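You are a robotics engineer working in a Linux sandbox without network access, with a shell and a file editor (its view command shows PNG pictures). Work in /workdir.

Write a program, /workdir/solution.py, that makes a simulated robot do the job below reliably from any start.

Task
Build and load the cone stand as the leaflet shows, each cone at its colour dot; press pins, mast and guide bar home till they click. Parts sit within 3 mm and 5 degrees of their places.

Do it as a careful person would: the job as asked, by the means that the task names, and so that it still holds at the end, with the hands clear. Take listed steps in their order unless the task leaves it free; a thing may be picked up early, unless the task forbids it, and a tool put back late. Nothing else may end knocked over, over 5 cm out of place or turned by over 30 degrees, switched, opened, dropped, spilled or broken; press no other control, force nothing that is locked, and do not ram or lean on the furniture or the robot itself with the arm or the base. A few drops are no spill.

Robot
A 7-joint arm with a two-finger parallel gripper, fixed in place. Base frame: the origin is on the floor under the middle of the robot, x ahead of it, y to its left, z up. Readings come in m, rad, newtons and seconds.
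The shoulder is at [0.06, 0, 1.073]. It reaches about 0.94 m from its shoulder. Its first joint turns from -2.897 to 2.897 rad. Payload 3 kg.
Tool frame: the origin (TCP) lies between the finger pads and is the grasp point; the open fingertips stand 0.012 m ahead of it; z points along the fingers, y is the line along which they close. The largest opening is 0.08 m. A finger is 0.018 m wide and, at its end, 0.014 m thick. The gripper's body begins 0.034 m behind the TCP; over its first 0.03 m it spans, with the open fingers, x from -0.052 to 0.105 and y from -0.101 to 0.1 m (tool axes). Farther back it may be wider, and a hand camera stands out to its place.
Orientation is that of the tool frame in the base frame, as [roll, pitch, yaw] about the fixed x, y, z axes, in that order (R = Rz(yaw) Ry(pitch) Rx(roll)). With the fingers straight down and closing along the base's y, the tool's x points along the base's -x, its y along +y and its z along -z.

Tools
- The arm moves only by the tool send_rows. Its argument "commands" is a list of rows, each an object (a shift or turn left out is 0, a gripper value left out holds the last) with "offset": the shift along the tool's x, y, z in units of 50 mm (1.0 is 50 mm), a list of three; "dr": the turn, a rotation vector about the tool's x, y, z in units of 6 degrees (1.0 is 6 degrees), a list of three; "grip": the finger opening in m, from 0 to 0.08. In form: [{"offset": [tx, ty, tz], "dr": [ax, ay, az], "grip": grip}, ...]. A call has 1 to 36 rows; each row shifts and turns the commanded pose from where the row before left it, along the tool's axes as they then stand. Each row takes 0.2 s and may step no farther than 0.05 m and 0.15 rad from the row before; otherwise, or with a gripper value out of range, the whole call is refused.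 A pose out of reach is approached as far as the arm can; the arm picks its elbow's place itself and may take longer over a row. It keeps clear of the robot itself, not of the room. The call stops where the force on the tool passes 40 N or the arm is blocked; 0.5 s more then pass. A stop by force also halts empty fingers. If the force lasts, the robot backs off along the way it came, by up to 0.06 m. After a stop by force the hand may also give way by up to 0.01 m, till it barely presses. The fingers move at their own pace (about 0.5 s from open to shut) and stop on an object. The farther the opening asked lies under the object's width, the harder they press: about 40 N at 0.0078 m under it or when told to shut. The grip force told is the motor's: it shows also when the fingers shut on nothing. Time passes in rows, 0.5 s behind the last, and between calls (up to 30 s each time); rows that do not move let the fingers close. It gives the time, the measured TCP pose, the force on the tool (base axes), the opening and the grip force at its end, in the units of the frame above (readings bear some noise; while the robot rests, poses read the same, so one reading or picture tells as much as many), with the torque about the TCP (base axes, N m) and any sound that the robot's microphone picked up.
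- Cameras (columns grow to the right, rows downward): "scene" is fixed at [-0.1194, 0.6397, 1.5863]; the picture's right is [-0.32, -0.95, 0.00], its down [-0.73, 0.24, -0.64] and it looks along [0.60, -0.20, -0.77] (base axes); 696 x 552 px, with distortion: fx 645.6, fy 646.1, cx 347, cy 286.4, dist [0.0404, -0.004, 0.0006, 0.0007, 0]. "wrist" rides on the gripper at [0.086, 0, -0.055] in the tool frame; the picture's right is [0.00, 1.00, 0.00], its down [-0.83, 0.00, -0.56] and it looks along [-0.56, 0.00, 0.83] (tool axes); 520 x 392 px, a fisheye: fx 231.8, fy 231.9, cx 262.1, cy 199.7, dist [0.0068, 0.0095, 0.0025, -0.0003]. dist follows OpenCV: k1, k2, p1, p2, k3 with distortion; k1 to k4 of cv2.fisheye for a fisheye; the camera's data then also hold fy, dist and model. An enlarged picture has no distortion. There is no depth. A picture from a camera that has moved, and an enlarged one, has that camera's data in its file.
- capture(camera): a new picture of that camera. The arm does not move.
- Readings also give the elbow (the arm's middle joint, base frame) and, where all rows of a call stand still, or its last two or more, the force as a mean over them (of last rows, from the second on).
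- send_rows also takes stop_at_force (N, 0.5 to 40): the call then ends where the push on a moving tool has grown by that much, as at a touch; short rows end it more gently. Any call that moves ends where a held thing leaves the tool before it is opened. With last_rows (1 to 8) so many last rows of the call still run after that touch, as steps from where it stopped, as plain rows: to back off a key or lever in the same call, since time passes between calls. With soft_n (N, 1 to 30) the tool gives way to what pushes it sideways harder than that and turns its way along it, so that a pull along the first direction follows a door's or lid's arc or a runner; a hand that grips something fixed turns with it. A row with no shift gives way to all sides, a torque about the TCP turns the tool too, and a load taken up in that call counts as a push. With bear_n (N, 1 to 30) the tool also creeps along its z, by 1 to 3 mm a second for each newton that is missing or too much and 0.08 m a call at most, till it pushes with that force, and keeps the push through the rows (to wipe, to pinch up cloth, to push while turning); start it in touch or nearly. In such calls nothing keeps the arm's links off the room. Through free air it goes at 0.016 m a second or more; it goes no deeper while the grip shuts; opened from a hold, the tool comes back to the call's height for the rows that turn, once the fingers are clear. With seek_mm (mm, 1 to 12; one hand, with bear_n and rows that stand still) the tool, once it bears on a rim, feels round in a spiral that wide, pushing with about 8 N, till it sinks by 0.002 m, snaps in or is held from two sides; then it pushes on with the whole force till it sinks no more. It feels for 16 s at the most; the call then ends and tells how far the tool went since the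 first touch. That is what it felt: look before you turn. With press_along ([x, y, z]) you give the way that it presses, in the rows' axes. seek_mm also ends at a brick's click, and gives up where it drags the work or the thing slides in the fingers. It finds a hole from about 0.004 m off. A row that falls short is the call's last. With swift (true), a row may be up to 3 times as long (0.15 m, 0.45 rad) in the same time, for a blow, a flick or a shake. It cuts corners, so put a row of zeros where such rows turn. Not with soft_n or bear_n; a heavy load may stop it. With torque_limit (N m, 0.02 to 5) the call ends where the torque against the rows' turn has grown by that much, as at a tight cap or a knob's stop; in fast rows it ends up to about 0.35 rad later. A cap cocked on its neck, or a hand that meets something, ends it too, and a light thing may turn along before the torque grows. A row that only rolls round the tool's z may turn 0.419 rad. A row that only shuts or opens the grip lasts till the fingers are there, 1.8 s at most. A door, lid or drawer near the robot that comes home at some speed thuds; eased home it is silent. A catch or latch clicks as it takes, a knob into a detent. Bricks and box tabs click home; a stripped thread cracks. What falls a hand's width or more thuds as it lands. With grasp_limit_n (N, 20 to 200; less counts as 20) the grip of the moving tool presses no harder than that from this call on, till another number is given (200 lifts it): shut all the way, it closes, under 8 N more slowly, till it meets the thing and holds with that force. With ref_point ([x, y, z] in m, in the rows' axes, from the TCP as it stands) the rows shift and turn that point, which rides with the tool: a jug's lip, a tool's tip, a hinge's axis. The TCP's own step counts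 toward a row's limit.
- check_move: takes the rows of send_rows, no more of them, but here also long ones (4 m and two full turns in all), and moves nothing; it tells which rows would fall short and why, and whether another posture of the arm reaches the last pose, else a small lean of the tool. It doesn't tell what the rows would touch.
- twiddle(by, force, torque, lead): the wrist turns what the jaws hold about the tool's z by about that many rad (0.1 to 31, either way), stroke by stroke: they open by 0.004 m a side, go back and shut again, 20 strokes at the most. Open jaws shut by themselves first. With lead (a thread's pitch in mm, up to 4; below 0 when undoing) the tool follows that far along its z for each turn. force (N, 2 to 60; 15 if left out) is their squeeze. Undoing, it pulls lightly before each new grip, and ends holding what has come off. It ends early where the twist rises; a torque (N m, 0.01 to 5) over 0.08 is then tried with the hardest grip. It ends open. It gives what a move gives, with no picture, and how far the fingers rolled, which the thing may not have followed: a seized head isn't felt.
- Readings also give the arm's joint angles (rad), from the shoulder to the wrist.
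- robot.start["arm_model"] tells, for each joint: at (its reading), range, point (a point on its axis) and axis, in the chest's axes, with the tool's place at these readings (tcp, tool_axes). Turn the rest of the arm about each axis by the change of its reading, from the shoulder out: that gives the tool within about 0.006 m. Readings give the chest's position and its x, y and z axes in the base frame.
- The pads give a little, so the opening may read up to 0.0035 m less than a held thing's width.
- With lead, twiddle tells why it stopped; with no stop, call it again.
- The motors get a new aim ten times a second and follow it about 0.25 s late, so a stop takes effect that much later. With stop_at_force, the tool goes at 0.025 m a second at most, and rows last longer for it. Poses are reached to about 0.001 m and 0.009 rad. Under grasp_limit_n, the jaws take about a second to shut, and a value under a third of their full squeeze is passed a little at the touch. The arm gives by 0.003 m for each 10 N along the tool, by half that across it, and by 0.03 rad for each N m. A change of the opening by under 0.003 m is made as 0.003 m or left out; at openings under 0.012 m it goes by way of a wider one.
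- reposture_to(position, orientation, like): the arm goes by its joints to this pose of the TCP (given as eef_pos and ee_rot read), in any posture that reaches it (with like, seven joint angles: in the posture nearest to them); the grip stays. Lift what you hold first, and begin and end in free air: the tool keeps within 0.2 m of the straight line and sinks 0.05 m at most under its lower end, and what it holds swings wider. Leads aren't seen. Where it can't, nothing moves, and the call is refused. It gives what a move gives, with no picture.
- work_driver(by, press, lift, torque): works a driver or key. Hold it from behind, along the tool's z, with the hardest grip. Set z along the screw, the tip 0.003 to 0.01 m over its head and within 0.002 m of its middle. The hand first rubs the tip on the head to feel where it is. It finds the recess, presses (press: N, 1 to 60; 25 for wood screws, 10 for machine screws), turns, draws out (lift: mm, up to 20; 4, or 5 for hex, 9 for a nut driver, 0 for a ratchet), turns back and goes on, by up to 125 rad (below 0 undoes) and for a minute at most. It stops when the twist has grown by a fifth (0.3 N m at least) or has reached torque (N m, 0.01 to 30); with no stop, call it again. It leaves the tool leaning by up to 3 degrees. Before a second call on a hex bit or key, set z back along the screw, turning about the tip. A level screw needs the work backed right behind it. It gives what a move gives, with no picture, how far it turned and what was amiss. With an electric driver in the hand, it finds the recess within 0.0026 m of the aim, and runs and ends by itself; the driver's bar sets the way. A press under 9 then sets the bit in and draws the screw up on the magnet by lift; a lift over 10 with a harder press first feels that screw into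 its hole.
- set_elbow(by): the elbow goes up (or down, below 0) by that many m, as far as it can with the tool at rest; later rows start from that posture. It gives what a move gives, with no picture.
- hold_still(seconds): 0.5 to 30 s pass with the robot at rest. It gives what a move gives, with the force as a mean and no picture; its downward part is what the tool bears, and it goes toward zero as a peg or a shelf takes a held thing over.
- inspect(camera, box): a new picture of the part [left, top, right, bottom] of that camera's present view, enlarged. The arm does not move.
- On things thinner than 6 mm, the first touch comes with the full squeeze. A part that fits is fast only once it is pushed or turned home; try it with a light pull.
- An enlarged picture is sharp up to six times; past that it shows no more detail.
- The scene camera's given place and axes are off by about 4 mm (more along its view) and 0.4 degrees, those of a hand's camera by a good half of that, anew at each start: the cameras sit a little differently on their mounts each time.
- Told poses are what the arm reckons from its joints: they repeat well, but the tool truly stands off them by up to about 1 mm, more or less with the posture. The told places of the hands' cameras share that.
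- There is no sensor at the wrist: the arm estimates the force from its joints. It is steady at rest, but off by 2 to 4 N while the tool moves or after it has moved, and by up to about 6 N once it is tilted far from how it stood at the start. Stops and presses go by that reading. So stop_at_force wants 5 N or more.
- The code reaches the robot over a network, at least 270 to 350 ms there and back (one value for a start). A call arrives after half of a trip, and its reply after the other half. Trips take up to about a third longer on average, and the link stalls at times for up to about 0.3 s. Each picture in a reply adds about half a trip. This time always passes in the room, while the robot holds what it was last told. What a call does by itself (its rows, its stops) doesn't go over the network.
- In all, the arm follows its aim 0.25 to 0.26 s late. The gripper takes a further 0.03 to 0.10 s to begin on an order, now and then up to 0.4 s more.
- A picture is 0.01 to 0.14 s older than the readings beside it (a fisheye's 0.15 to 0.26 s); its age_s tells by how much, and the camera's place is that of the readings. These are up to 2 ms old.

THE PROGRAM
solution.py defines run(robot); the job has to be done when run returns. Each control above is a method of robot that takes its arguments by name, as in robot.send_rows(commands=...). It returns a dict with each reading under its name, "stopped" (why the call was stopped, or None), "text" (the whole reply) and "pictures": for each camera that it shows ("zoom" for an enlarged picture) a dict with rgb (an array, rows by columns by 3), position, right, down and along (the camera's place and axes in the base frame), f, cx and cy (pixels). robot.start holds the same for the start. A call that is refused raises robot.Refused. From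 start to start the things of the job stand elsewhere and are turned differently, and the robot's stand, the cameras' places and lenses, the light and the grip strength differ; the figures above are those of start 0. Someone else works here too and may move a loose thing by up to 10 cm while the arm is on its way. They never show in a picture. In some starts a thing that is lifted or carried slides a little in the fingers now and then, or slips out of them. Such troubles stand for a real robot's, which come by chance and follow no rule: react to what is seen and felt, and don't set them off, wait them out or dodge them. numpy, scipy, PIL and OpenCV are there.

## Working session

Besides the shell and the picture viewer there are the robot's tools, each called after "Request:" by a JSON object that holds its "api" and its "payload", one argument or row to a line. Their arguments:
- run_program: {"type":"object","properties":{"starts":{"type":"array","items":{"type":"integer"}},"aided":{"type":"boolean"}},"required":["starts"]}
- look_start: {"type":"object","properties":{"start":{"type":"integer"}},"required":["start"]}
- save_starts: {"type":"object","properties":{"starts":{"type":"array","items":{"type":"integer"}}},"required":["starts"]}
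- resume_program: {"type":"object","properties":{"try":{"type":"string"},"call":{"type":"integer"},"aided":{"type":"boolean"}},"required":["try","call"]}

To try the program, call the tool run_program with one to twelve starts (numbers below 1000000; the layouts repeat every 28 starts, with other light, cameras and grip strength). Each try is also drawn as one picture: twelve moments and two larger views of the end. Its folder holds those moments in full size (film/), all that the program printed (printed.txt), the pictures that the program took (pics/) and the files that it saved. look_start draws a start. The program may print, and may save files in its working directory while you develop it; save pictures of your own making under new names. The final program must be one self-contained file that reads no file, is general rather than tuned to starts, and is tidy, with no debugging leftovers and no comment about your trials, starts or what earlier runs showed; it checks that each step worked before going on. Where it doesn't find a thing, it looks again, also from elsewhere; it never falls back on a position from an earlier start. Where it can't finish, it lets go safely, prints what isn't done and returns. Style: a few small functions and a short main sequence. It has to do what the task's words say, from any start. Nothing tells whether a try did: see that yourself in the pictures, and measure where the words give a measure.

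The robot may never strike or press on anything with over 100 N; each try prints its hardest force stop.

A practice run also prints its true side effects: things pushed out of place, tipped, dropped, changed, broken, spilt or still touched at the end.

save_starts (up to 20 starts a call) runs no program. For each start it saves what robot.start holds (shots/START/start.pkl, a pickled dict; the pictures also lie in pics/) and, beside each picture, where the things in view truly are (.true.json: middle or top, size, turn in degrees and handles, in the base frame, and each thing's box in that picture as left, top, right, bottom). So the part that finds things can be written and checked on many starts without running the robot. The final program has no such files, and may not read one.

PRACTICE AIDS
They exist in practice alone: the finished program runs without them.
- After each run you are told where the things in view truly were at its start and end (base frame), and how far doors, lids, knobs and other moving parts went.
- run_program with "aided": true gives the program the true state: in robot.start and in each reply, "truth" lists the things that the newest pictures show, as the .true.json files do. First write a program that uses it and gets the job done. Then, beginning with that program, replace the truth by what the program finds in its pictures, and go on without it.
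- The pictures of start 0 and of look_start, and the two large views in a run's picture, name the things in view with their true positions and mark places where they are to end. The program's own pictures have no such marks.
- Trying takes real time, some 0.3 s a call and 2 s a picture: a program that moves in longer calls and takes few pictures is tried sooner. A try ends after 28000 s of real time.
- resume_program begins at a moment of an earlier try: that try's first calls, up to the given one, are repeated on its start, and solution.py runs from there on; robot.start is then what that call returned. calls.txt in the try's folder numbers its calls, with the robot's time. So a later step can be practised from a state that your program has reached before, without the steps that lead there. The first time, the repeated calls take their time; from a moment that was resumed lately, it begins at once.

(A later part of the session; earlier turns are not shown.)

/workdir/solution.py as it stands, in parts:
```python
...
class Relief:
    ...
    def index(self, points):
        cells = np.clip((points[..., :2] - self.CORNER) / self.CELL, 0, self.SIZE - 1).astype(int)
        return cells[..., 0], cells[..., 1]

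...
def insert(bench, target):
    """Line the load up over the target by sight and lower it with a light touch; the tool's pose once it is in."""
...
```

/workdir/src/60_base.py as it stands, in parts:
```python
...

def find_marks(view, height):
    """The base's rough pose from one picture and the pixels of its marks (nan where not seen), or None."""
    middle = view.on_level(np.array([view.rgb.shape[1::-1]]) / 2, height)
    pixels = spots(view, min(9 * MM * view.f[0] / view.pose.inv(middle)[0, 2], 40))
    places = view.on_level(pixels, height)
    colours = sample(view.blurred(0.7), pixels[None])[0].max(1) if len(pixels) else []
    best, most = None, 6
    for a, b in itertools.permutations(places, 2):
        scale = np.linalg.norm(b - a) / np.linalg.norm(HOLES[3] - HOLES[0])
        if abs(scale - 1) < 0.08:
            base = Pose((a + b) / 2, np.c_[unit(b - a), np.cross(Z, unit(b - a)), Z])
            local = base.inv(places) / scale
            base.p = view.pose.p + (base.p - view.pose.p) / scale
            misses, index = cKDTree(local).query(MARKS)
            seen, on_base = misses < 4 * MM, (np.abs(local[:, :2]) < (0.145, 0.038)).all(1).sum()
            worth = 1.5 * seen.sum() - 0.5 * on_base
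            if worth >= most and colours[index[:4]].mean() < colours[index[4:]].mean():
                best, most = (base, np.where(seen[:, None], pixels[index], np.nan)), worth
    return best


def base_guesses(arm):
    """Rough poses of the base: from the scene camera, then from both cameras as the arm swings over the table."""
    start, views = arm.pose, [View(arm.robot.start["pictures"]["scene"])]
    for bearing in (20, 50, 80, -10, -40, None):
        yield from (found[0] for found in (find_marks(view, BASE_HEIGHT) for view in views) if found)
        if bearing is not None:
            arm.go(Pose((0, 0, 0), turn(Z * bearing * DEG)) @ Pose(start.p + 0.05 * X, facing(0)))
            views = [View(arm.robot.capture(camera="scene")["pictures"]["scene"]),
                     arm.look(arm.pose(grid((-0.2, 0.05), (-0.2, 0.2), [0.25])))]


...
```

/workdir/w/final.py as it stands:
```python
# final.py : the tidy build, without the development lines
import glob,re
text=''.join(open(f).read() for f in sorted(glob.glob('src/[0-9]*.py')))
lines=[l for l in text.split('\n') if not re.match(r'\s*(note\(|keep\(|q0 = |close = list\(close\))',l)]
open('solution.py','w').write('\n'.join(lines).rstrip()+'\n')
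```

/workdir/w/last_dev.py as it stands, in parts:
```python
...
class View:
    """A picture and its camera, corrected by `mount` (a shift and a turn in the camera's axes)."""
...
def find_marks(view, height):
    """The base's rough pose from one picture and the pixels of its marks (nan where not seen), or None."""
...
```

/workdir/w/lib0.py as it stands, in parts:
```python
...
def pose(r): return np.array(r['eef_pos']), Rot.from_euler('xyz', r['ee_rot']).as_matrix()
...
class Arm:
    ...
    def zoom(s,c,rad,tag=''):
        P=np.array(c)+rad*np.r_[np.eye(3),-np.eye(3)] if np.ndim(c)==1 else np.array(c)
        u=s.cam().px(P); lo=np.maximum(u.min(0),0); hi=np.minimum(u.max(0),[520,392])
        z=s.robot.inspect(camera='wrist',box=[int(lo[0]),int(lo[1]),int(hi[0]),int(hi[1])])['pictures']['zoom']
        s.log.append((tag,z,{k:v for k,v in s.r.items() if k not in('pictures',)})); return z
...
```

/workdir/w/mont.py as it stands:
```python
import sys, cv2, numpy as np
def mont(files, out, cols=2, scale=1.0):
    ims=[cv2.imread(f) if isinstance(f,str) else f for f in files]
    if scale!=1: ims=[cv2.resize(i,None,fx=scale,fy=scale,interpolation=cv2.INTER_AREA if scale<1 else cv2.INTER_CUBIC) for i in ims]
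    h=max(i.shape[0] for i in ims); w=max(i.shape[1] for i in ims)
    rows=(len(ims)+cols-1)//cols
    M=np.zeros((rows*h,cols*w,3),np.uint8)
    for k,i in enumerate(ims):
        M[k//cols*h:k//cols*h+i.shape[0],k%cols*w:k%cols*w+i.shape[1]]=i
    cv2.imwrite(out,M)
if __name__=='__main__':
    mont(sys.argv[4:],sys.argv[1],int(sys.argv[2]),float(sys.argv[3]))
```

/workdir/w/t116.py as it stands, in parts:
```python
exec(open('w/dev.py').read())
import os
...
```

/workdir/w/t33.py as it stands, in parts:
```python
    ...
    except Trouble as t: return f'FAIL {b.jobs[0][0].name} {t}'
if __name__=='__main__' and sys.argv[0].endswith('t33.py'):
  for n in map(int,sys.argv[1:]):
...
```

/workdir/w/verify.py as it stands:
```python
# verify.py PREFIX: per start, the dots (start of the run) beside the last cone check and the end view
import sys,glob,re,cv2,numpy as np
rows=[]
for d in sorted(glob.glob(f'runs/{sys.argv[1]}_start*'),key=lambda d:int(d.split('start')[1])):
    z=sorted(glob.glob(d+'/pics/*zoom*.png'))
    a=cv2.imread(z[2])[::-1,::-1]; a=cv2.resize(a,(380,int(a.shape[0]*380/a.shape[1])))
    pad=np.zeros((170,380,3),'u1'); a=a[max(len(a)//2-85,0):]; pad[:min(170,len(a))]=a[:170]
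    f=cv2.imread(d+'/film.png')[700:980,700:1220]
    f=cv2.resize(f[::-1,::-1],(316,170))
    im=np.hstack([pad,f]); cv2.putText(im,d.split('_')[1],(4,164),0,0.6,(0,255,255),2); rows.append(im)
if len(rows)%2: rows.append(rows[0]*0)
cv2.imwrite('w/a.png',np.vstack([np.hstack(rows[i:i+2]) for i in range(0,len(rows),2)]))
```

View /workdir/w/a.png

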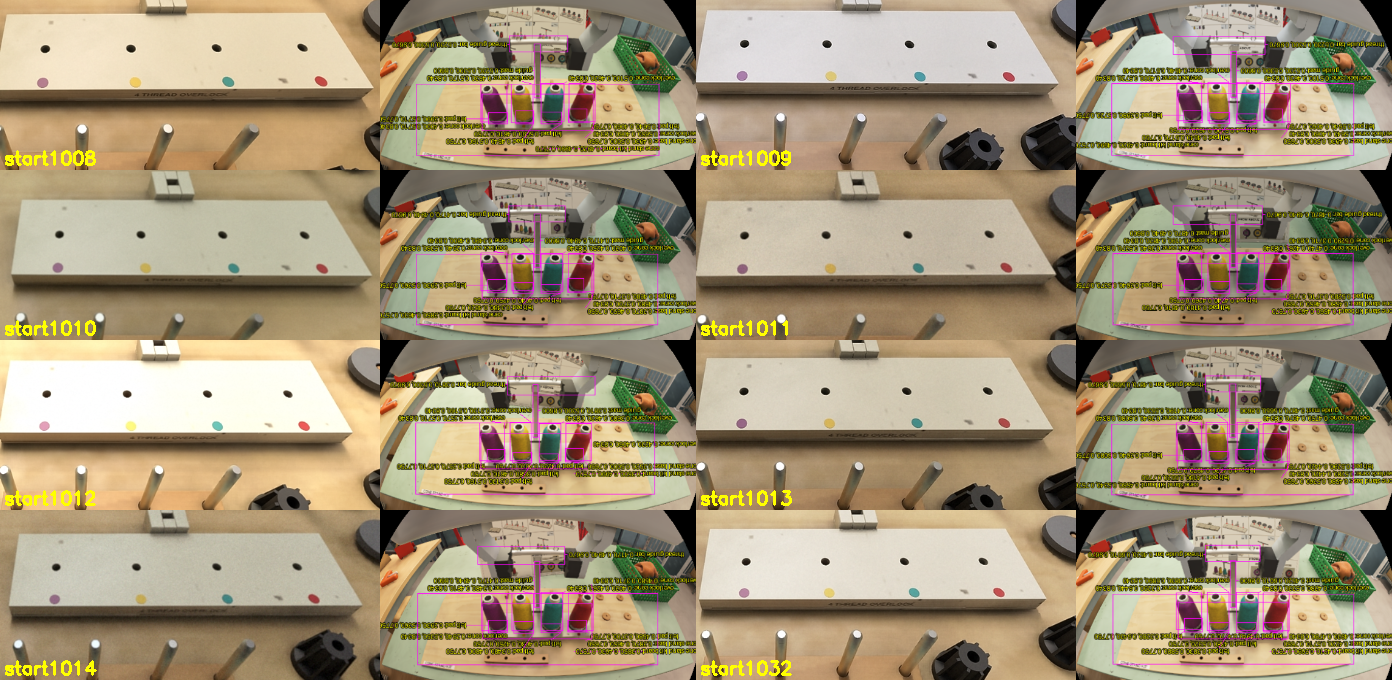

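View /workdir/runs/065_start1008/film.png

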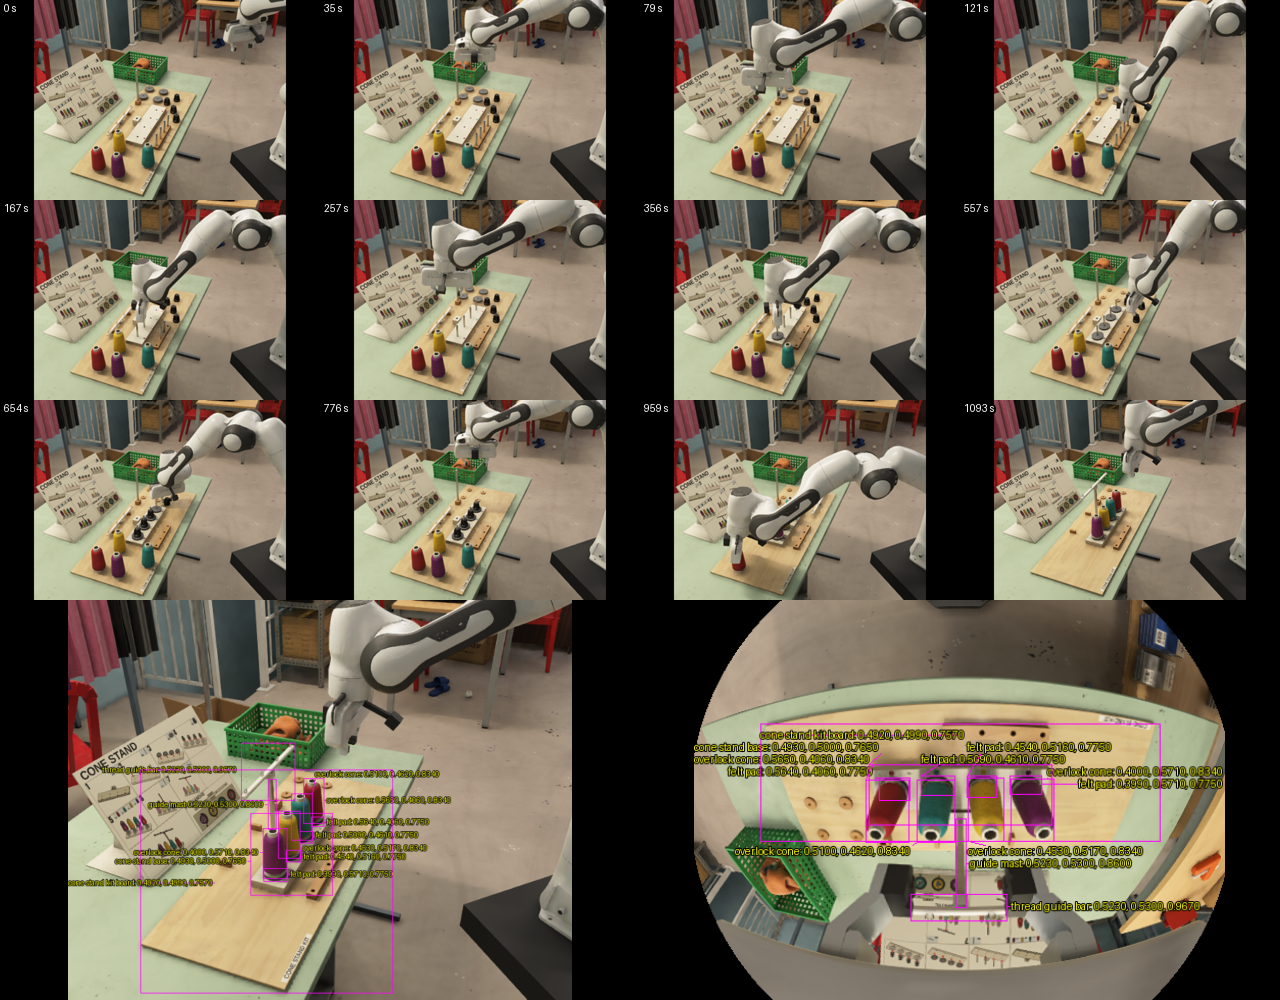

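```bash
cd /workdir && sed -n 1,6p runs/065_start1008/calls.txt | cut -c1-250; for d in runs/065_*; do echo $d $(grep -c capture $d/calls.txt) $(grep -n capture $d/calls.txt | awk -F: 'NR%6==1{printf "%s ",$1}'); done; cut -d' ' -f2- runs/065_start1008/calls.txt | sed 's/[0-9.]\+//g' | sort | uniq -c | sort -rn | head; cat w/m2.py; ls runs/065_start1008/pics | sed -n '1,8p'
```

```text
1 5.7 s send_rows
2 6.0 s capture
3 6.6 s inspect
4 10.3 s send_rows
5 10.7 s capture
6 11.3 s inspect
runs/065_start1008 44 2 22 40 58 154 255 373 418
runs/065_start1009 6 2
runs/065_start1010 6 2
runs/065_start1011 6 2
runs/065_start1012 6 2
runs/065_start1013 7 2 345
runs/065_start1014 6 2
runs/065_start1032 6 2
    328  s send_rows
    172  s inspect
     44  s capture
      6  s hold_still
      4  s reposture_to
import sys,cv2,glob,numpy as np
sys.path.insert(0,'w')
from mont import mont
run=sys.argv[1]; size=int(sys.argv[2]); cols=int(sys.argv[3]); ims=[]
for n in sys.argv[4:]:
    f=glob.glob(f'runs/{run}/pics/{int(n):03d}_*.png')
    if not f: continue
    i=cv2.imread(f[0]); s=size/max(i.shape[:2]); i=cv2.resize(i,None,fx=s,fy=s,interpolation=cv2.INTER_AREA)
    cv2.putText(i,n,(3,16),0,0.6,(0,0,255),2); ims.append(i)
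mont(ims,'w/a.png',cols)
000_scene.json
000_scene.png
000_wrist.json
000_wrist.png
003_wrist.json
003_wrist.png
004_zoom.json
004_zoom.png
```

```bash
cd /workdir && awk '{printf "%s:%s ", $1, substr($4,1,3)} NR==100{exit}' runs/065_start1008/calls.txt; echo; ls runs/065_start1008/pics | grep png | sed 's/.png//;s/_wrist/W/;s/_zoom//;s/_scene/S/' | tr '\n' ' ' | cut -c1-1500
```

```text
1:sen 2:cap 3:ins 4:sen 5:cap 6:ins 7:sen 8:rep 9:sen 10:cap 11:ins 12:sen 13:cap 14:ins 15:sen 16:cap 17:ins 18:sen 19:cap 20:ins 21:sen 22:cap 23:ins 24:sen 25:cap 26:ins 27:sen 28:cap 29:ins 30:sen 31:cap 32:ins 33:sen 34:cap 35:ins 36:sen 37:cap 38:ins 39:sen 40:cap 41:ins 42:sen 43:cap 44:ins 45:sen 46:cap 47:ins 48:sen 49:cap 50:ins 51:sen 52:cap 53:ins 54:sen 55:cap 56:ins 57:sen 58:cap 59:ins 60:sen 61:ins 62:sen 63:sen 64:sen 65:sen 66:ins 67:sen 68:sen 69:sen 70:sen 71:sen 72:sen 73:sen 74:sen 75:sen 76:sen 77:sen 78:sen 79:sen 80:ins 81:sen 82:ins 83:sen 84:sen 85:sen 86:sen 87:ins 88:sen 89:sen 90:sen 91:sen 92:sen 93:sen 94:sen 95:sen 96:sen 97:ins 98:sen 99:ins 100:sen 
000S 000W 003W 004 006W 008 013W 014 017W 018 020W 021 024W 026 029S 030 033W 034 036W 037 040W 041 044W 045 047W 048 051W 053 056W 057 059W 061 063W 064 067W 068 070W 071 074W 076 079 085 102 104 110 122 125 131 143 145 151 163 165 176W 179W 181W 183W 186W 188W 191 192 193 195 196 197 199 200 201 203 205 206 210 211 212 215 216 217 219 227 234 236 241 248 250 259 267 269 275 281 283 285 289W 291W 293W 295W 297W 300W 302 303 304 305W 306 307W 309 310 311 312 313 314 316 317 318 319 320 321 324 325 326 327W 328 329W 333 334 335 336 337 338 340 341 342 343 344 345 348 353 363 366 371 378 380 386 393 395 401 408 410 411 413 414 422W 424W 426W 428W 430W 432W 435 436 437 438 439 441 442 443 444 445 447 448 449 450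 451 453 454 455 456 457 461 462 463 464 465 467 468 469W 471W 472W 474 475 477 478 486 487 494 496 502 509 511 516 528 530 535 544 546 552 559 561 562 567 568 581 583 584 586 587 589 590 596 597 612 
```

```bash
cd /workdir && python3 w/m2.py 065_start1008 260 6 4 8 14 18 21 26 34 37 41 45 48 53 57 61 64 68 71 76
```

```text
(no output)
```

View /workdir/w/a.png

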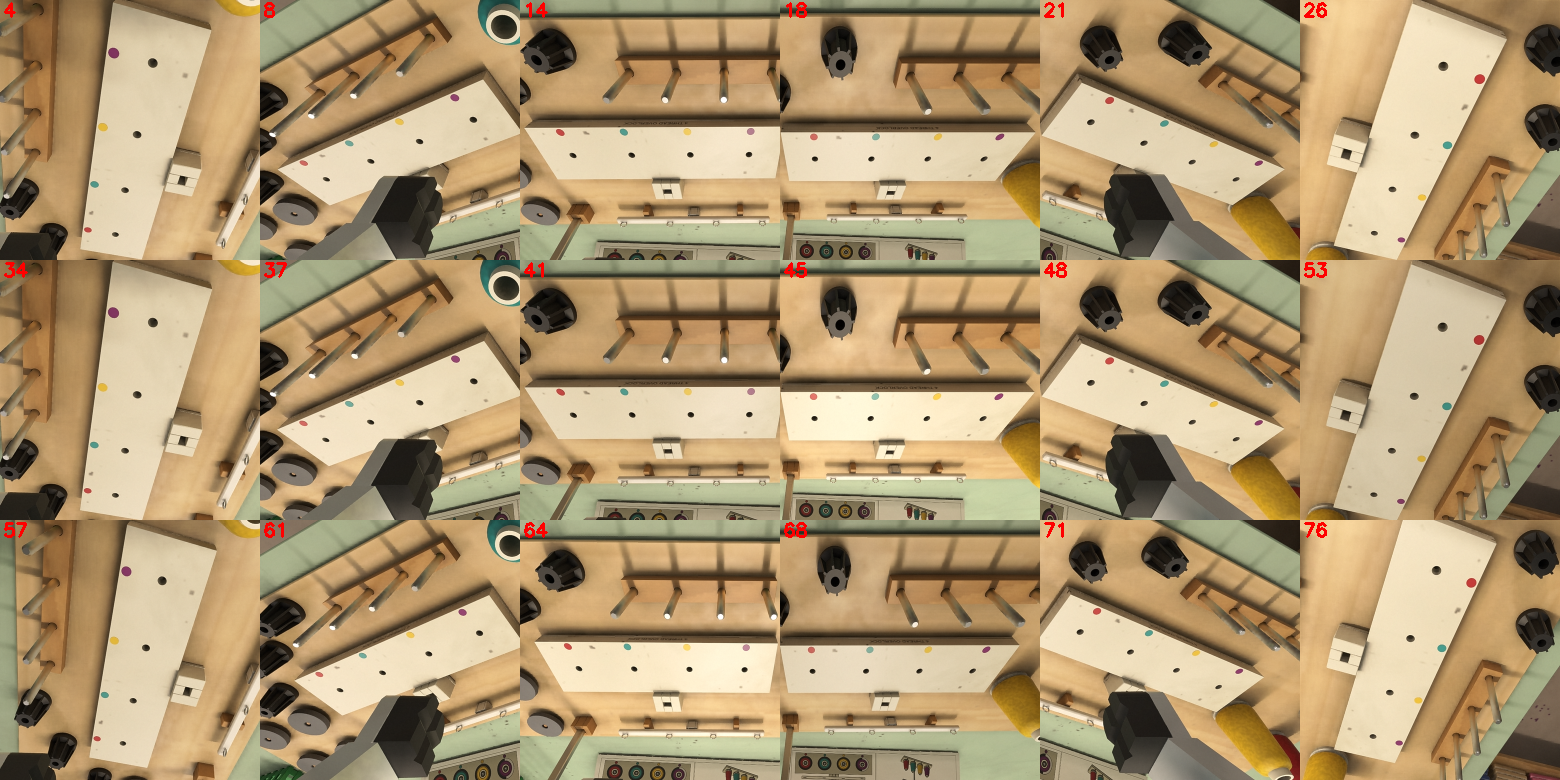

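```bash
cd /workdir && cat runs/065_start1008/pics/004_zoom.json | head -c 700; echo; cat > w/t117.py <<'E'
exec(open('w/dev.py').read())
def load(f):
    d=json.load(open(f.replace('.png','.json'))); d['rgb']=cv2.imread(f)[...,::-1].copy(); return View(d)
if __name__=='__main__' and sys.argv[0].endswith('t117.py'):
  R='runs/065_start1008/pics/'
  for n in ('000_scene','029_scene','030_zoom'):
    m=find_marks(load(R+n+'.png'),0.77); print(n,m and (m[0].p,np.isfinite(m[1][:,0]).sum()))
  for n in (4,8,14,18,21,26,34,37,41,45,48,53,57,61,64,68,71,76):
    v=load(R+'%03d_zoom.png'%n); print(n,round(v.pose.p[2],3),[ (m and (np.round(m[0].p,3).tolist(),int(np.isfinite(m[1][:,0]).sum()))) for h in (0.74,0.77) for m in [find_marks(v,h)]])
E
python3 w/t117.py
```

```text
{"position": [0.3213, 0.6522, 1.0543], "right": [0.4972, 0.8676, -0.002], "down": [0.7173, -0.4098, 0.5635], "along": [0.4881, -0.2816, -0.8261], "f": 655.5, "cx": 376.4, "cy": 289.2, "age_s": 0.227}
000_scene (array([0.4872, 0.4883, 0.7489]), np.int64(8))
029_scene (array([0.4872, 0.4883, 0.7489]), np.int64(8))
030_zoom (array([0.4799, 0.4861, 0.7721]), np.int64(8))
4 1.054 [None, ([0.478, 0.49, 0.774], 8)]
8 1.054 [None, ([0.478, 0.486, 0.775], 8)]
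14 1.038 [None, ([0.481, 0.485, 0.773], 8)]
18 1.021 [None, ([0.481, 0.486, 0.771], 8)]
21 1.053 [None, ([0.483, 0.486, 0.771], 8)]
26 1.055 [None, ([0.487, 0.49, 0.773], 8)]
34 1.053 [None, ([0.478, 0.49, 0.774], 8)]
37 1.055 [None, ([0.479, 0.487, 0.775], 8)]
41 1.037 [None, ([0.481, 0.485, 0.773], 8)]
45 1.022 [None, ([0.481, 0.485, 0.771], 8)]
48 1.053 [None, ([0.483, 0.486, 0.772], 8)]
53 1.054 [None, ([0.487, 0.49, 0.773], 8)]
57 1.078 [None, ([0.478, 0.49, 0.774], 8)]
61 1.077 [None, ([0.478, 0.487, 0.775], 8)]
64 1.061 [None, ([0.481, 0.485, 0.773], 8)]
68 1.044 [None, ([0.482, 0.485, 0.771], 8)]
71 1.076 [None, ([0.483, 0.486, 0.772], 8)]
76 1.078 [None, ([0.487, 0.49, 0.773], 8)]
```

```bash
cd /workdir && ls runs/065_start1008/pics | grep png | sed 's/.png//;s/_wrist/W/;s/_zoom//;s/_scene/S/' | tr '\n' ' ' | cut -c770-1500; echo; python3 w/m2.py 065_start1008 260 6 151 163 165 176 219 227 275 281 283 285 348 353 408 410 411 413 414 478
```

```text
8 469W 471W 472W 474 475 477 478 486 487 494 496 502 509 511 516 528 530 535 544 546 552 559 561 562 567 568 581 583 584 586 587 589 590 596 597 612 
```

View /workdir/w/a.png

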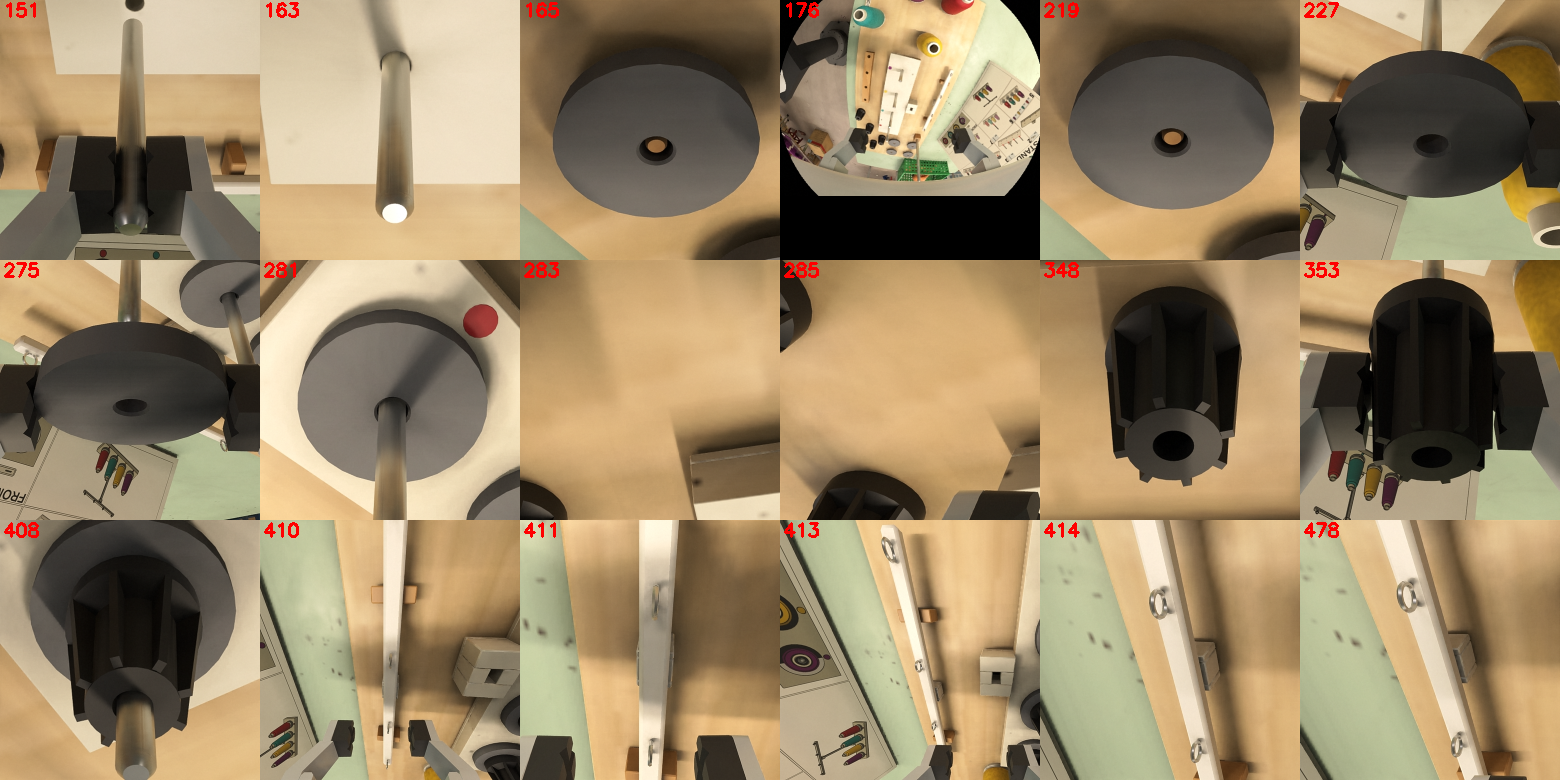

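```bash
cd /workdir && sed -n '140,155p;360,374p' runs/065_start1008/calls.txt | tr '\n' ';'; cp solution.py old/solution_065.py; python3 - <<'E'
import sys; sys.path.insert(0,'w')
src=open('w/t117.py').read().split("if __name__")[0]
exec(src)
import inspect
code=open('src/60_base.py').read().replace('< 0.08:','< 0.15:').replace('def find_marks','def find_wide')
exec(code[code.index('def find_wide'):code.index('def base_guesses')])
bad=0;n=0;zs=[]
for d in sorted(glob.glob('runs/06[015]_*')):
    fs=[d+'/pics/000_scene.png']+sorted(glob.glob(d+'/pics/*zoom.png'))[:6]
    ref=None
    for f in fs:
        v=load(f); a=find_marks(v,0.77)
        if 'scene' in f and a: zs.append(round(a[0].p[2]*1e3))
        for h in (0.74,0.77,0.8):
            b=find_wide(v,h); n+=1
            if (a is None)!=(b is None) or a and np.linalg.norm(a[0].p-b[0].p)>0.003: bad+=1; print(f[5:],h,a and a[0].p,b and b[0].p)
print(n,bad,zs)
E
```

```text
140 248.7 s hold_still;141 250.1 s hold_still;142 251.6 s hold_still;143 256.9 s send_rows;144 257.3 s capture;145 261.0 s send_rows;146 261.4 s capture;147 264.7 s send_rows;148 265.1 s capture;149 268.4 s send_rows;150 268.8 s capture;151 272.3 s send_rows;152 272.8 s capture;153 277.6 s send_rows;154 277.9 s capture;155 286.9 s send_rows;360 680.1 s inspect;361 680.6 s inspect;362 684.1 s send_rows;363 684.5 s inspect;364 685.0 s inspect;365 688.1 s send_rows;366 691.0 s send_rows;367 694.1 s send_rows;368 695.9 s send_rows;369 698.0 s send_rows;370 704.6 s send_rows;371 705.0 s capture;372 708.7 s send_rows;373 709.2 s capture;374 712.5 s send_rows;504 0 [776, 774, 764, 768, 774, 767, 770, 778, 771, 774, 777, 769, 770, 769, 775, 773, 749, 759, 773, 773, 769, 764, 772, 775]
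```

```bash
cd /workdir && sed -n '130,144p' runs/065_start1008/calls.txt | tr '\n' ';'; echo; grep -h -B1 -A6 'EMPTY' runs/06[34]*/notes.txt | cut -c1-170 | head -40; grep -h "TROUBLE" runs/05[2-9]*/notes.txt runs/06*/notes.txt | sed 's/^\[[0-9]*\] //' | sort | uniq -c | sort -rn
```

```text
130 229.6 s send_rows;131 231.7 s send_rows;132 232.0 s inspect;133 237.5 s send_rows;134 237.9 s inspect;135 239.5 s send_rows;136 241.8 s send_rows;137 244.1 s send_rows;138 245.9 s send_rows;139 247.3 s hold_still;140 248.7 s hold_still;141 250.1 s hold_still;142 251.6 s hold_still;143 256.9 s send_rows;144 257.3 s capture;
[101]   STOPPED stopped in row 3: the held thing left the tool; the commanded pose is now the measured one
[104]   EMPTY 0.0518
[107]   STOPPED stopped in row 3: the held thing left the tool; the commanded pose is now the measured one
[110]   EMPTY 0.0525
[113]   STOPPED stopped in row 2: the held thing left the tool; the commanded pose is now the measured one
[116]   EMPTY 0.0511
[119]   STOPPED stopped in row 3: the held thing left the tool; the commanded pose is now the measured one
[122]   EMPTY 0.05
[125]   STOPPED stopped in row 4: the held thing left the tool; the commanded pose is now the measured one
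[128]   EMPTY 0.0496
[132] TROUBLE the fingers shut on nothing
[170] found 
      felt(328,39,-11|0^154) -> felt(327,39,-11|0^154) 0.68 
      felt(-117,0,4|1^0) -> felt(-140,-13,5|159^3) 0.14 
      felt(330,40,-18|0^-0) -> felt(326,39,-11|0^-0) 0.69
[170] PICK felt(326,39,-11|0^62) cost 0.69 rise 0 62 0
--
[131]   STOPPED stopped in row 4: the held thing left the tool; the commanded pose is now the measured one
[134]   EMPTY 0.0516
[137]   STOPPED stopped in row 4: the held thing left the tool; the commanded pose is now the measured one
[138] grip 0.0511 1.9 [ 0.1 -0.4 -0.1]
[140] hand q 0.61 0.61 [1.  0.  1.4] [1.2 0.  1.4] [ 0.1  0.8 -0. ] 0.0511 2.1
[141]     settle 0.35 [ 0.2 -0.1  0. ]
[142] down 31.7 of 32.4 [-0.3 -0.1] [-0.9, 0.3, -0.5] False 135 10
[146] check q 0.74 [-0.8  0.8 -0.1] [-0.1  0.2 57.3]
--
[116]   STOPPED stopped in row 4: the held thing left the tool; the commanded pose is now the measured one
[119]   EMPTY 0.0522
[122] grip 0.0516 1.3 [-0.1  0.1  0.2]
[124] hand q 0.59 0.59 [-0.9  0.2  0.3] [-1.   0.1  0.3] [ 0.3 -0.3 -0. ] 0.0516 1.9
[126]     settle 0.45 [ 0.1 -0.4 -0. ]
[127] down 30.0 of 30.4 [-0.9  0.6] [-0.6, 1.1, 1.4] False 120 2
[131] check q 0.72 [-0.3  0.   0.3] [ 0.  -0.  57.3]
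[131] PICK felt(328,129,-11|0^127) cost 0.88 rise 0 67 10
--
[332]   STOPPED stopped in row 4: the held thing left the tool; the commanded pose is now the measured one
[335]   EMPTY 0.0524
[338]   STOPPED stopped in row 4: the held thing left the tool; the commanded pose is now the measured one
[339] grip 0.0514 0.9 [-0.5 -0.4  0.2]
[341] hand q 0.58 0.58 [ 0.4 -0.  -0.5] [ 0.4 -0.  -0.5] [ 0.   0.3 -0. ] 0.0514 0.7
     85 TROUBLE the arm was stopped on its way
     38 TROUBLE it is not in sight and within reach
     15 TROUBLE it is no longer where it was
      6 TROUBLE it is not where it was put
      2 TROUBLE the fingers shut on nothing
      2 TROUBLE the fingers met something
      1 TROUBLE it is not to be seen in the fingers
      1 TROUBLE it has slipped from the fingers
      1 TROUBLE it does not sit right
      1 TROUBLE it does not go in
```

```bash
cd /workdir && sed -i 's/if abs(scale - 1) < 0.08:/if abs(scale - 1) < 0.15:/' src/60_base.py && python3 w/final.py && diff solution.py old/solution_065.py; cp solution.py old/solution_066.py
```

```text
711c711
<         if abs(scale - 1) < 0.15:
---
>         if abs(scale - 1) < 0.08:
```

Request:
{"api": "run_program", "payload": {
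  "starts": [1015,1016,1017,1018,1019,1020,1021,1022]
}}

```text
start 1015: the program ran to its end; ended at 670 s after 349 calls; force stops 0; side effects: none; picture: runs/066_start1015/film.png
truly, at the start (base frame, m): felt pad middle [0.668, 0.414, 0.76], turned -45.0 degrees; cone holder middle [0.39, 0.37, 0.769], turned -83.0 degrees; overlock cone middle [0.085, 0.691, 0.804], turned 13.0 degrees; felt pad middle [0.733, 0.349, 0.76], turned -45.0 degrees; cone holder middle [0.45, 0.314, 0.769], turned -73.0 degrees; overlock cone middle [0.299, 0.814, 0.804], turned -29.0 degrees; felt pad middle [0.605, 0.35, 0.76], turned -45.0 degrees; cone holder middle [0.562, 0.26, 0.769], turned -3.0 degrees; overlock cone middle [0.222, 0.659, 0.804], turned -21.0 degrees; felt pad middle [0.67, 0.285, 0.76], turned -45.0 degrees; cone holder middle [0.469, 0.248, 0.769], turned 58.0 degrees; overlock cone middle [0.169, 0.781, 0.804], turned -5.0 degrees; spool pin middle [0.244, 0.513, 0.791], turned -45.0 degrees; spool pin middle [0.279, 0.477, 0.791], turned -45.0 degrees; spool pin middle [0.315, 0.442, 0.791], turned -45.0 degrees; spool pin middle [0.35, 0.407, 0.791], turned -45.0 degrees
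truly, at the end (base frame, m): felt pad middle [0.494, 0.407, 0.775], turned -4.0 degrees; overlock cone middle [0.329, 0.573, 0.834], turned -12.0 degrees; felt pad middle [0.439, 0.462, 0.775], turned 29.0 degrees; overlock cone middle [0.383, 0.517, 0.834], turned -15.0 degrees; felt pad middle [0.384, 0.517, 0.775], turned -5.0 degrees; overlock cone middle [0.439, 0.462, 0.834], turned -57.0 degrees; felt pad middle [0.328, 0.571, 0.775], turned 13.0 degrees; overlock cone middle [0.494, 0.406, 0.834], turned -85.0 degrees; guide mast middle [0.452, 0.53, 0.86], turned 135.0 degrees; thread guide bar middle [0.452, 0.53, 0.967], turned -45.0 degrees; cone stand base middle [0.422, 0.501, 0.765], turned -45.0 degrees; cone stand kit board middle [0.421, 0.499, 0.757], turned -45.0 degrees
The stand is built and loaded.

start 1016: the program ran to its end; ended at 685 s after 355 calls; force stops 0; side effects: none; picture: runs/066_start1016/film.png
truly, at the start (base frame, m): felt pad middle [0.598, 0.414, 0.76], turned -45.0 degrees; cone holder middle [0.335, 0.359, 0.769], turned -144.0 degrees; overlock cone middle [0.094, 0.691, 0.804], turned 151.0 degrees; felt pad middle [0.663, 0.349, 0.76], turned -45.0 degrees; cone holder middle [0.452, 0.315, 0.769], turned 164.0 degrees; overlock cone middle [0.236, 0.682, 0.804], turned -146.0 degrees; felt pad middle [0.534, 0.35, 0.76], turned -45.0 degrees; cone holder middle [0.484, 0.242, 0.769], turned -180.0 degrees; overlock cone middle [0.117, 0.595, 0.804], turned -158.0 degrees; felt pad middle [0.599, 0.285, 0.76], turned -45.0 degrees; cone holder middle [0.563, 0.103, 0.755], turned -55.0 degrees; overlock cone middle [0.124, 0.817, 0.804], turned 155.0 degrees; spool pin middle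 [0.173, 0.513, 0.791], turned -45.0 degrees; spool pin middle [0.209, 0.477, 0.791], turned -45.0 degrees; spool pin middle [0.244, 0.442, 0.791], turned -45.0 degrees; spool pin middle [0.279, 0.407, 0.791], turned -45.0 degrees
truly, at the end (base frame, m): felt pad middle [0.423, 0.406, 0.775], turned -74.0 degrees; overlock cone middle [0.257, 0.571, 0.834], turned 159.0 degrees; felt pad middle [0.367, 0.461, 0.775], turned 45.0 degrees; overlock cone middle [0.312, 0.516, 0.834], turned -165.0 degrees; felt pad middle [0.313, 0.516, 0.775], turned -12.0 degrees; overlock cone middle [0.369, 0.461, 0.834], turned -157.0 degrees; felt pad middle [0.257, 0.571, 0.775], turned 12.0 degrees; overlock cone middle [0.424, 0.406, 0.834], turned 163.0 degrees; guide mast middle [0.381, 0.53, 0.86], turned 135.0 degrees; thread guide bar middle [0.381, 0.53, 0.967], turned -45.0 degrees; cone stand base middle [0.352, 0.5, 0.765], turned -45.0 degrees; cone stand kit board middle [0.35, 0.499, 0.757], turned -45.0 degrees
The stand is built and loaded.

start 1017: the program ran to its end; ended at 720 s after 359 calls; force stops 0; side effects: none; picture: runs/066_start1017/film.png
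truly, at the start (base frame, m): felt pad middle [0.704, 0.378, 0.76], turned -45.0 degrees; cone holder middle [0.445, 0.311, 0.769], turned -45.0 degrees; overlock cone middle [0.099, 0.635, 0.804], turned -59.0 degrees; felt pad middle [0.769, 0.313, 0.76], turned -45.0 degrees; cone holder middle [0.585, 0.253, 0.769], turned 150.0 degrees; overlock cone middle [0.231, 0.687, 0.804], turned 64.0 degrees; felt pad middle [0.64, 0.315, 0.76], turned -45.0 degrees; cone holder middle [0.49, 0.261, 0.769], turned 159.0 degrees; overlock cone middle [0.247, 0.587, 0.804], turned -45.0 degrees; felt pad middle [0.705, 0.25, 0.76], turned -45.0 degrees; cone holder middle [0.681, 0.075, 0.755], turned -132.0 degrees; overlock cone middle [0.267, 0.771, 0.804], turned 62.0 degrees; spool pin middle [0.279, 0.477, 0.791], turned -45.0 degrees; spool pin middle [0.315, 0.442, 0.791], turned -45.0 degrees; spool pin middle [0.35, 0.407, 0.791], turned -45.0 degrees; spool pin middle [0.385, 0.371, 0.791], turned -45.0 degrees
truly, at the end (base frame, m): felt pad middle [0.529, 0.37, 0.775], turned -125.0 degrees; overlock cone middle [0.365, 0.536, 0.834], turned -87.0 degrees; felt pad middle [0.474, 0.426, 0.775], turned 28.0 degrees; overlock cone middle [0.419, 0.482, 0.834], turned 79.0 degrees; felt pad middle [0.419, 0.481, 0.775], turned -9.0 degrees; overlock cone middle [0.475, 0.426, 0.834], turned 9.0 degrees; felt pad middle [0.364, 0.537, 0.775], turned 28.0 degrees; overlock cone middle [0.529, 0.372, 0.834], turned 66.0 degrees; guide mast middle [0.487, 0.494, 0.86], turned 135.0 degrees; thread guide bar middle [0.487, 0.494, 0.967], turned -45.0 degrees; cone stand base middle [0.458, 0.465, 0.765], turned -45.0 degrees; cone stand kit board middle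 [0.456, 0.463, 0.757], turned -45.0 degrees
The stand is built and loaded.

start 1018: the program ran to its end; ended at 773 s after 410 calls; force stops 0; side effects: none; picture: runs/066_start1018/film.png
truly, at the start (base frame, m): felt pad middle [0.704, 0.449, 0.76], turned -45.0 degrees; cone holder middle [0.413, 0.413, 0.769], turned -114.0 degrees; overlock cone middle [0.2, 0.791, 0.804], turned 71.0 degrees; felt pad middle [0.769, 0.384, 0.76], turned -45.0 degrees; cone holder middle [0.521, 0.33, 0.769], turned -54.0 degrees; overlock cone middle [0.332, 0.742, 0.804], turned -45.0 degrees; felt pad middle [0.64, 0.385, 0.76], turned -45.0 degrees; cone holder middle [0.595, 0.313, 0.769], turned -60.0 degrees; overlock cone middle [0.159, 0.631, 0.804], turned 32.0 degrees; felt pad middle [0.705, 0.32, 0.76], turned -45.0 degrees; cone holder middle [0.616, 0.203, 0.769], turned -93.0 degrees; overlock cone middle [0.301, 0.832, 0.804], turned -16.0 degrees; spool pin middle [0.279, 0.548, 0.791], turned -45.0 degrees; spool pin middle [0.315, 0.513, 0.791], turned -45.0 degrees; spool pin middle [0.35, 0.477, 0.791], turned -45.0 degrees; spool pin middle [0.385, 0.442, 0.791], turned -45.0 degrees
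truly, at the end (base frame, m): felt pad middle [0.53, 0.441, 0.775], turned -5.0 degrees; overlock cone middle [0.364, 0.607, 0.834], turned 52.0 degrees; felt pad middle [0.474, 0.497, 0.775], turned 27.0 degrees; overlock cone middle [0.418, 0.552, 0.834], turned -27.0 degrees; felt pad middle [0.419, 0.552, 0.775], turned 2.0 degrees; overlock cone middle [0.474, 0.497, 0.834], turned -3.0 degrees; felt pad middle [0.364, 0.607, 0.775], turned 8.0 degrees; overlock cone middle [0.529, 0.442, 0.834], turned -17.0 degrees; guide mast middle [0.487, 0.565, 0.86], turned -45.0 degrees; thread guide bar middle [0.487, 0.565, 0.967], turned -45.0 degrees; cone stand base middle [0.458, 0.536, 0.765], turned -45.0 degrees; cone stand kit board middle [0.456, 0.534, 0.757], turned -45.0 degrees
The stand is built and loaded.

start 1019: the program ran to its end; ended at 794 s after 401 calls; force stops 0; side effects: none; picture: runs/066_start1019/film.png
truly, at the start (base frame, m): felt pad middle [0.598, 0.414, 0.76], turned -45.0 degrees; cone holder middle [0.353, 0.333, 0.769], turned -103.0 degrees; overlock cone middle [0.04, 0.718, 0.804], turned -145.0 degrees; felt pad middle [0.663, 0.349, 0.76], turned -45.0 degrees; cone holder middle [0.403, 0.304, 0.769], turned -45.0 degrees; overlock cone middle [0.252, 0.721, 0.804], turned 98.0 degrees; felt pad middle [0.534, 0.35, 0.76], turned -45.0 degrees; cone holder middle [0.445, 0.24, 0.769], turned -45.0 degrees; overlock cone middle [0.116, 0.594, 0.804], turned -103.0 degrees; felt pad middle [0.599, 0.285, 0.76], turned -45.0 degrees; cone holder middle [0.509, 0.164, 0.769], turned -22.0 degrees; overlock cone middle [0.094, 0.791, 0.804], turned 144.0 degrees; spool pin middle [0.173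, 0.513, 0.791], turned -45.0 degrees; spool pin middle [0.209, 0.477, 0.791], turned -45.0 degrees; spool pin middle [0.244, 0.442, 0.791], turned -45.0 degrees; spool pin middle [0.279, 0.407, 0.791], turned -45.0 degrees
truly, at the end (base frame, m): felt pad middle [0.423, 0.405, 0.775], turned -82.0 degrees; overlock cone middle [0.259, 0.572, 0.834], turned -165.0 degrees; felt pad middle [0.368, 0.461, 0.775], turned 16.0 degrees; overlock cone middle [0.313, 0.517, 0.834], turned 119.0 degrees; felt pad middle [0.312, 0.516, 0.775], turned -2.0 degrees; overlock cone middle [0.369, 0.462, 0.834], turned -116.0 degrees; felt pad middle [0.258, 0.571, 0.775], turned 9.0 degrees; overlock cone middle [0.423, 0.406, 0.834], turned 163.0 degrees; guide mast middle [0.381, 0.53, 0.86], turned 136.0 degrees; thread guide bar middle [0.381, 0.53, 0.967], turned -44.0 degrees; cone stand base middle [0.352, 0.5, 0.765], turned -45.0 degrees; cone stand kit board middle [0.35, 0.499, 0.757], turned -45.0 degrees
The stand is built and loaded.

start 1020: the program ran to its end; ended at 766 s after 404 calls; force stops 0; side effects: none; picture: runs/066_start1020/film.png
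truly, at the start (base frame, m): felt pad middle [0.739, 0.414, 0.76], turned -45.0 degrees; cone holder middle [0.468, 0.369, 0.769], turned -122.0 degrees; overlock cone middle [0.19, 0.716, 0.804], turned 134.0 degrees; felt pad middle [0.804, 0.349, 0.76], turned -45.0 degrees; cone holder middle [0.61, 0.225, 0.769], turned 75.0 degrees; overlock cone middle [0.351, 0.663, 0.804], turned 14.0 degrees; felt pad middle [0.675, 0.35, 0.76], turned -45.0 degrees; cone holder middle [0.643, 0.289, 0.769], turned -2.0 degrees; overlock cone middle [0.263, 0.569, 0.804], turned -168.0 degrees; felt pad middle [0.74, 0.285, 0.76], turned -45.0 degrees; cone holder middle [0.676, 0.185, 0.769], turned 80.0 degrees; overlock cone middle [0.367, 0.771, 0.804], turned 113.0 degrees; spool pin middle [0.315, 0.513, 0.791], turned -45.0 degrees; spool pin middle [0.35, 0.477, 0.791], turned -45.0 degrees; spool pin middle [0.385, 0.442, 0.791], turned -45.0 degrees; spool pin middle [0.421, 0.407, 0.791], turned -45.0 degrees
truly, at the end (base frame, m): felt pad middle [0.564, 0.406, 0.775], turned 175.0 degrees; overlock cone middle [0.4, 0.572, 0.834], turned 121.0 degrees; felt pad middle [0.51, 0.462, 0.775], turned 70.0 degrees; overlock cone middle [0.455, 0.517, 0.834], turned 34.0 degrees; felt pad middle [0.454, 0.516, 0.775], turned -10.0 degrees; overlock cone middle [0.509, 0.461, 0.834], turned 162.0 degrees; felt pad middle [0.399, 0.571, 0.775], turned 15.0 degrees; overlock cone middle [0.565, 0.405, 0.834], turned 38.0 degrees; guide mast middle [0.523, 0.53, 0.86], turned -45.0 degrees; thread guide bar middle [0.523, 0.53, 0.967], turned 135.0 degrees; cone stand base middle [0.493, 0.5, 0.765], turned -45.0 degrees; cone stand kit board middle [0.492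, 0.499, 0.757], turned -45.0 degrees
The stand is built and loaded.

start 1021: the program ran to its end; ended at 677 s after 347 calls; force stops 0; side effects: none; picture: runs/066_start1021/film.png
truly, at the start (base frame, m): felt pad middle [0.704, 0.308, 0.76], turned -45.0 degrees; cone holder middle [0.445, 0.253, 0.769], turned 56.0 degrees; overlock cone middle [0.208, 0.642, 0.804], turned -104.0 degrees; felt pad middle [0.769, 0.243, 0.76], turned -45.0 degrees; cone holder middle [0.544, 0.188, 0.769], turned -158.0 degrees; overlock cone middle [0.335, 0.614, 0.804], turned 151.0 degrees; felt pad middle [0.64, 0.244, 0.76], turned -45.0 degrees; cone holder middle [0.593, 0.149, 0.769], turned 52.0 degrees; overlock cone middle [0.274, 0.559, 0.804], turned -144.0 degrees; felt pad middle [0.705, 0.179, 0.76], turned -45.0 degrees; cone holder middle [0.781, 0.145, 0.765], turned 111.0 degrees; overlock cone middle [0.297, 0.714, 0.804], turned 12.0 degrees; spool pin middle [0.279, 0.407, 0.791], turned -45.0 degrees; spool pin middle [0.315, 0.371, 0.791], turned -45.0 degrees; spool pin middle [0.35, 0.336, 0.791], turned -45.0 degrees; spool pin middle [0.385, 0.301, 0.791], turned -45.0 degrees
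truly, at the end (base frame, m): felt pad middle [0.529, 0.301, 0.775], turned -133.0 degrees; overlock cone middle [0.362, 0.466, 0.834], turned -118.0 degrees; felt pad middle [0.474, 0.356, 0.775], turned -41.0 degrees; overlock cone middle [0.418, 0.41, 0.834], turned -180.0 degrees; felt pad middle [0.419, 0.41, 0.775], turned 5.0 degrees; overlock cone middle [0.475, 0.356, 0.834], turned 145.0 degrees; felt pad middle [0.363, 0.466, 0.775], turned 14.0 degrees; overlock cone middle [0.529, 0.3, 0.834], turned -26.0 degrees; guide mast middle [0.487, 0.424, 0.86], turned -45.0 degrees; thread guide bar middle [0.487, 0.424, 0.967], turned 135.0 degrees; cone stand base middle [0.458, 0.394, 0.765], turned -45.0 degrees; cone stand kit board middle [0.456, 0.393, 0.757], turned -45.0 degrees
The stand is built and loaded.

start 1022: the program ran to its end; ended at 679 s after 343 calls; force stops 0; side effects: none; picture: runs/066_start1022/film.png
truly, at the start (base frame, m): felt pad middle [0.633, 0.378, 0.76], turned -45.0 degrees; cone holder middle [0.52, 0.278, 0.769], turned 134.0 degrees; overlock cone middle [0.088, 0.556, 0.804], turned -32.0 degrees; felt pad middle [0.698, 0.313, 0.76], turned -45.0 degrees; cone holder middle [0.531, 0.194, 0.769], turned 31.0 degrees; overlock cone middle [0.308, 0.689, 0.804], turned 6.0 degrees; felt pad middle [0.569, 0.315, 0.76], turned -45.0 degrees; cone holder middle [0.494, 0.232, 0.769], turned 40.0 degrees; overlock cone middle [0.206, 0.6, 0.804], turned -172.0 degrees; felt pad middle [0.634, 0.25, 0.76], turned -45.0 degrees; cone holder middle [0.65, 0.115, 0.755], turned -133.0 degrees; overlock cone middle [0.158, 0.755, 0.804], turned 122.0 degrees; spool pin middle [0.209,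 0.477, 0.791], turned -45.0 degrees; spool pin middle [0.244, 0.442, 0.791], turned -45.0 degrees; spool pin middle [0.279, 0.407, 0.791], turned -45.0 degrees; spool pin middle [0.315, 0.371, 0.791], turned -45.0 degrees
truly, at the end (base frame, m): felt pad middle [0.458, 0.371, 0.775], turned -6.0 degrees; overlock cone middle [0.292, 0.537, 0.834], turned -20.0 degrees; felt pad middle [0.403, 0.426, 0.775], turned 27.0 degrees; overlock cone middle [0.348, 0.481, 0.834], turned 1.0 degrees; felt pad middle [0.348, 0.481, 0.775], turned 2.0 degrees; overlock cone middle [0.403, 0.425, 0.834], turned -174.0 degrees; felt pad middle [0.292, 0.536, 0.775], turned 21.0 degrees; overlock cone middle [0.458, 0.371, 0.834], turned 63.0 degrees; guide mast middle [0.417, 0.494, 0.86], turned 135.0 degrees; thread guide bar middle [0.417, 0.494, 0.967], turned 135.0 degrees; cone stand base middle [0.387, 0.465, 0.765], turned -45.0 degrees; cone stand kit board middle [0.385, 0.463, 0.757], turned -45.0 degrees
The stand is built and loaded.
```

```bash
cd /workdir && cmp solution.py old/solution_066.py && python3 w/verify.py 066 && for d in runs/066_*; do echo $d captures $(grep -c capture $d/calls.txt) at $(grep -n capture $d/calls.txt | awk -F: 'NR>6{printf "%s ",$1}'); done
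```

```text
runs/066_start1015 captures 6 at
runs/066_start1016 captures 6 at
runs/066_start1017 captures 6 at
runs/066_start1018 captures 12 at 274 276 278 280 282 284
runs/066_start1019 captures 15 at 245 247 249 251 253 257 259 261 262
runs/066_start1020 captures 16 at 191 193 195 197 199 201 206 208 227 229
runs/066_start1021 captures 6 at
runs/066_start1022 captures 6 at
```

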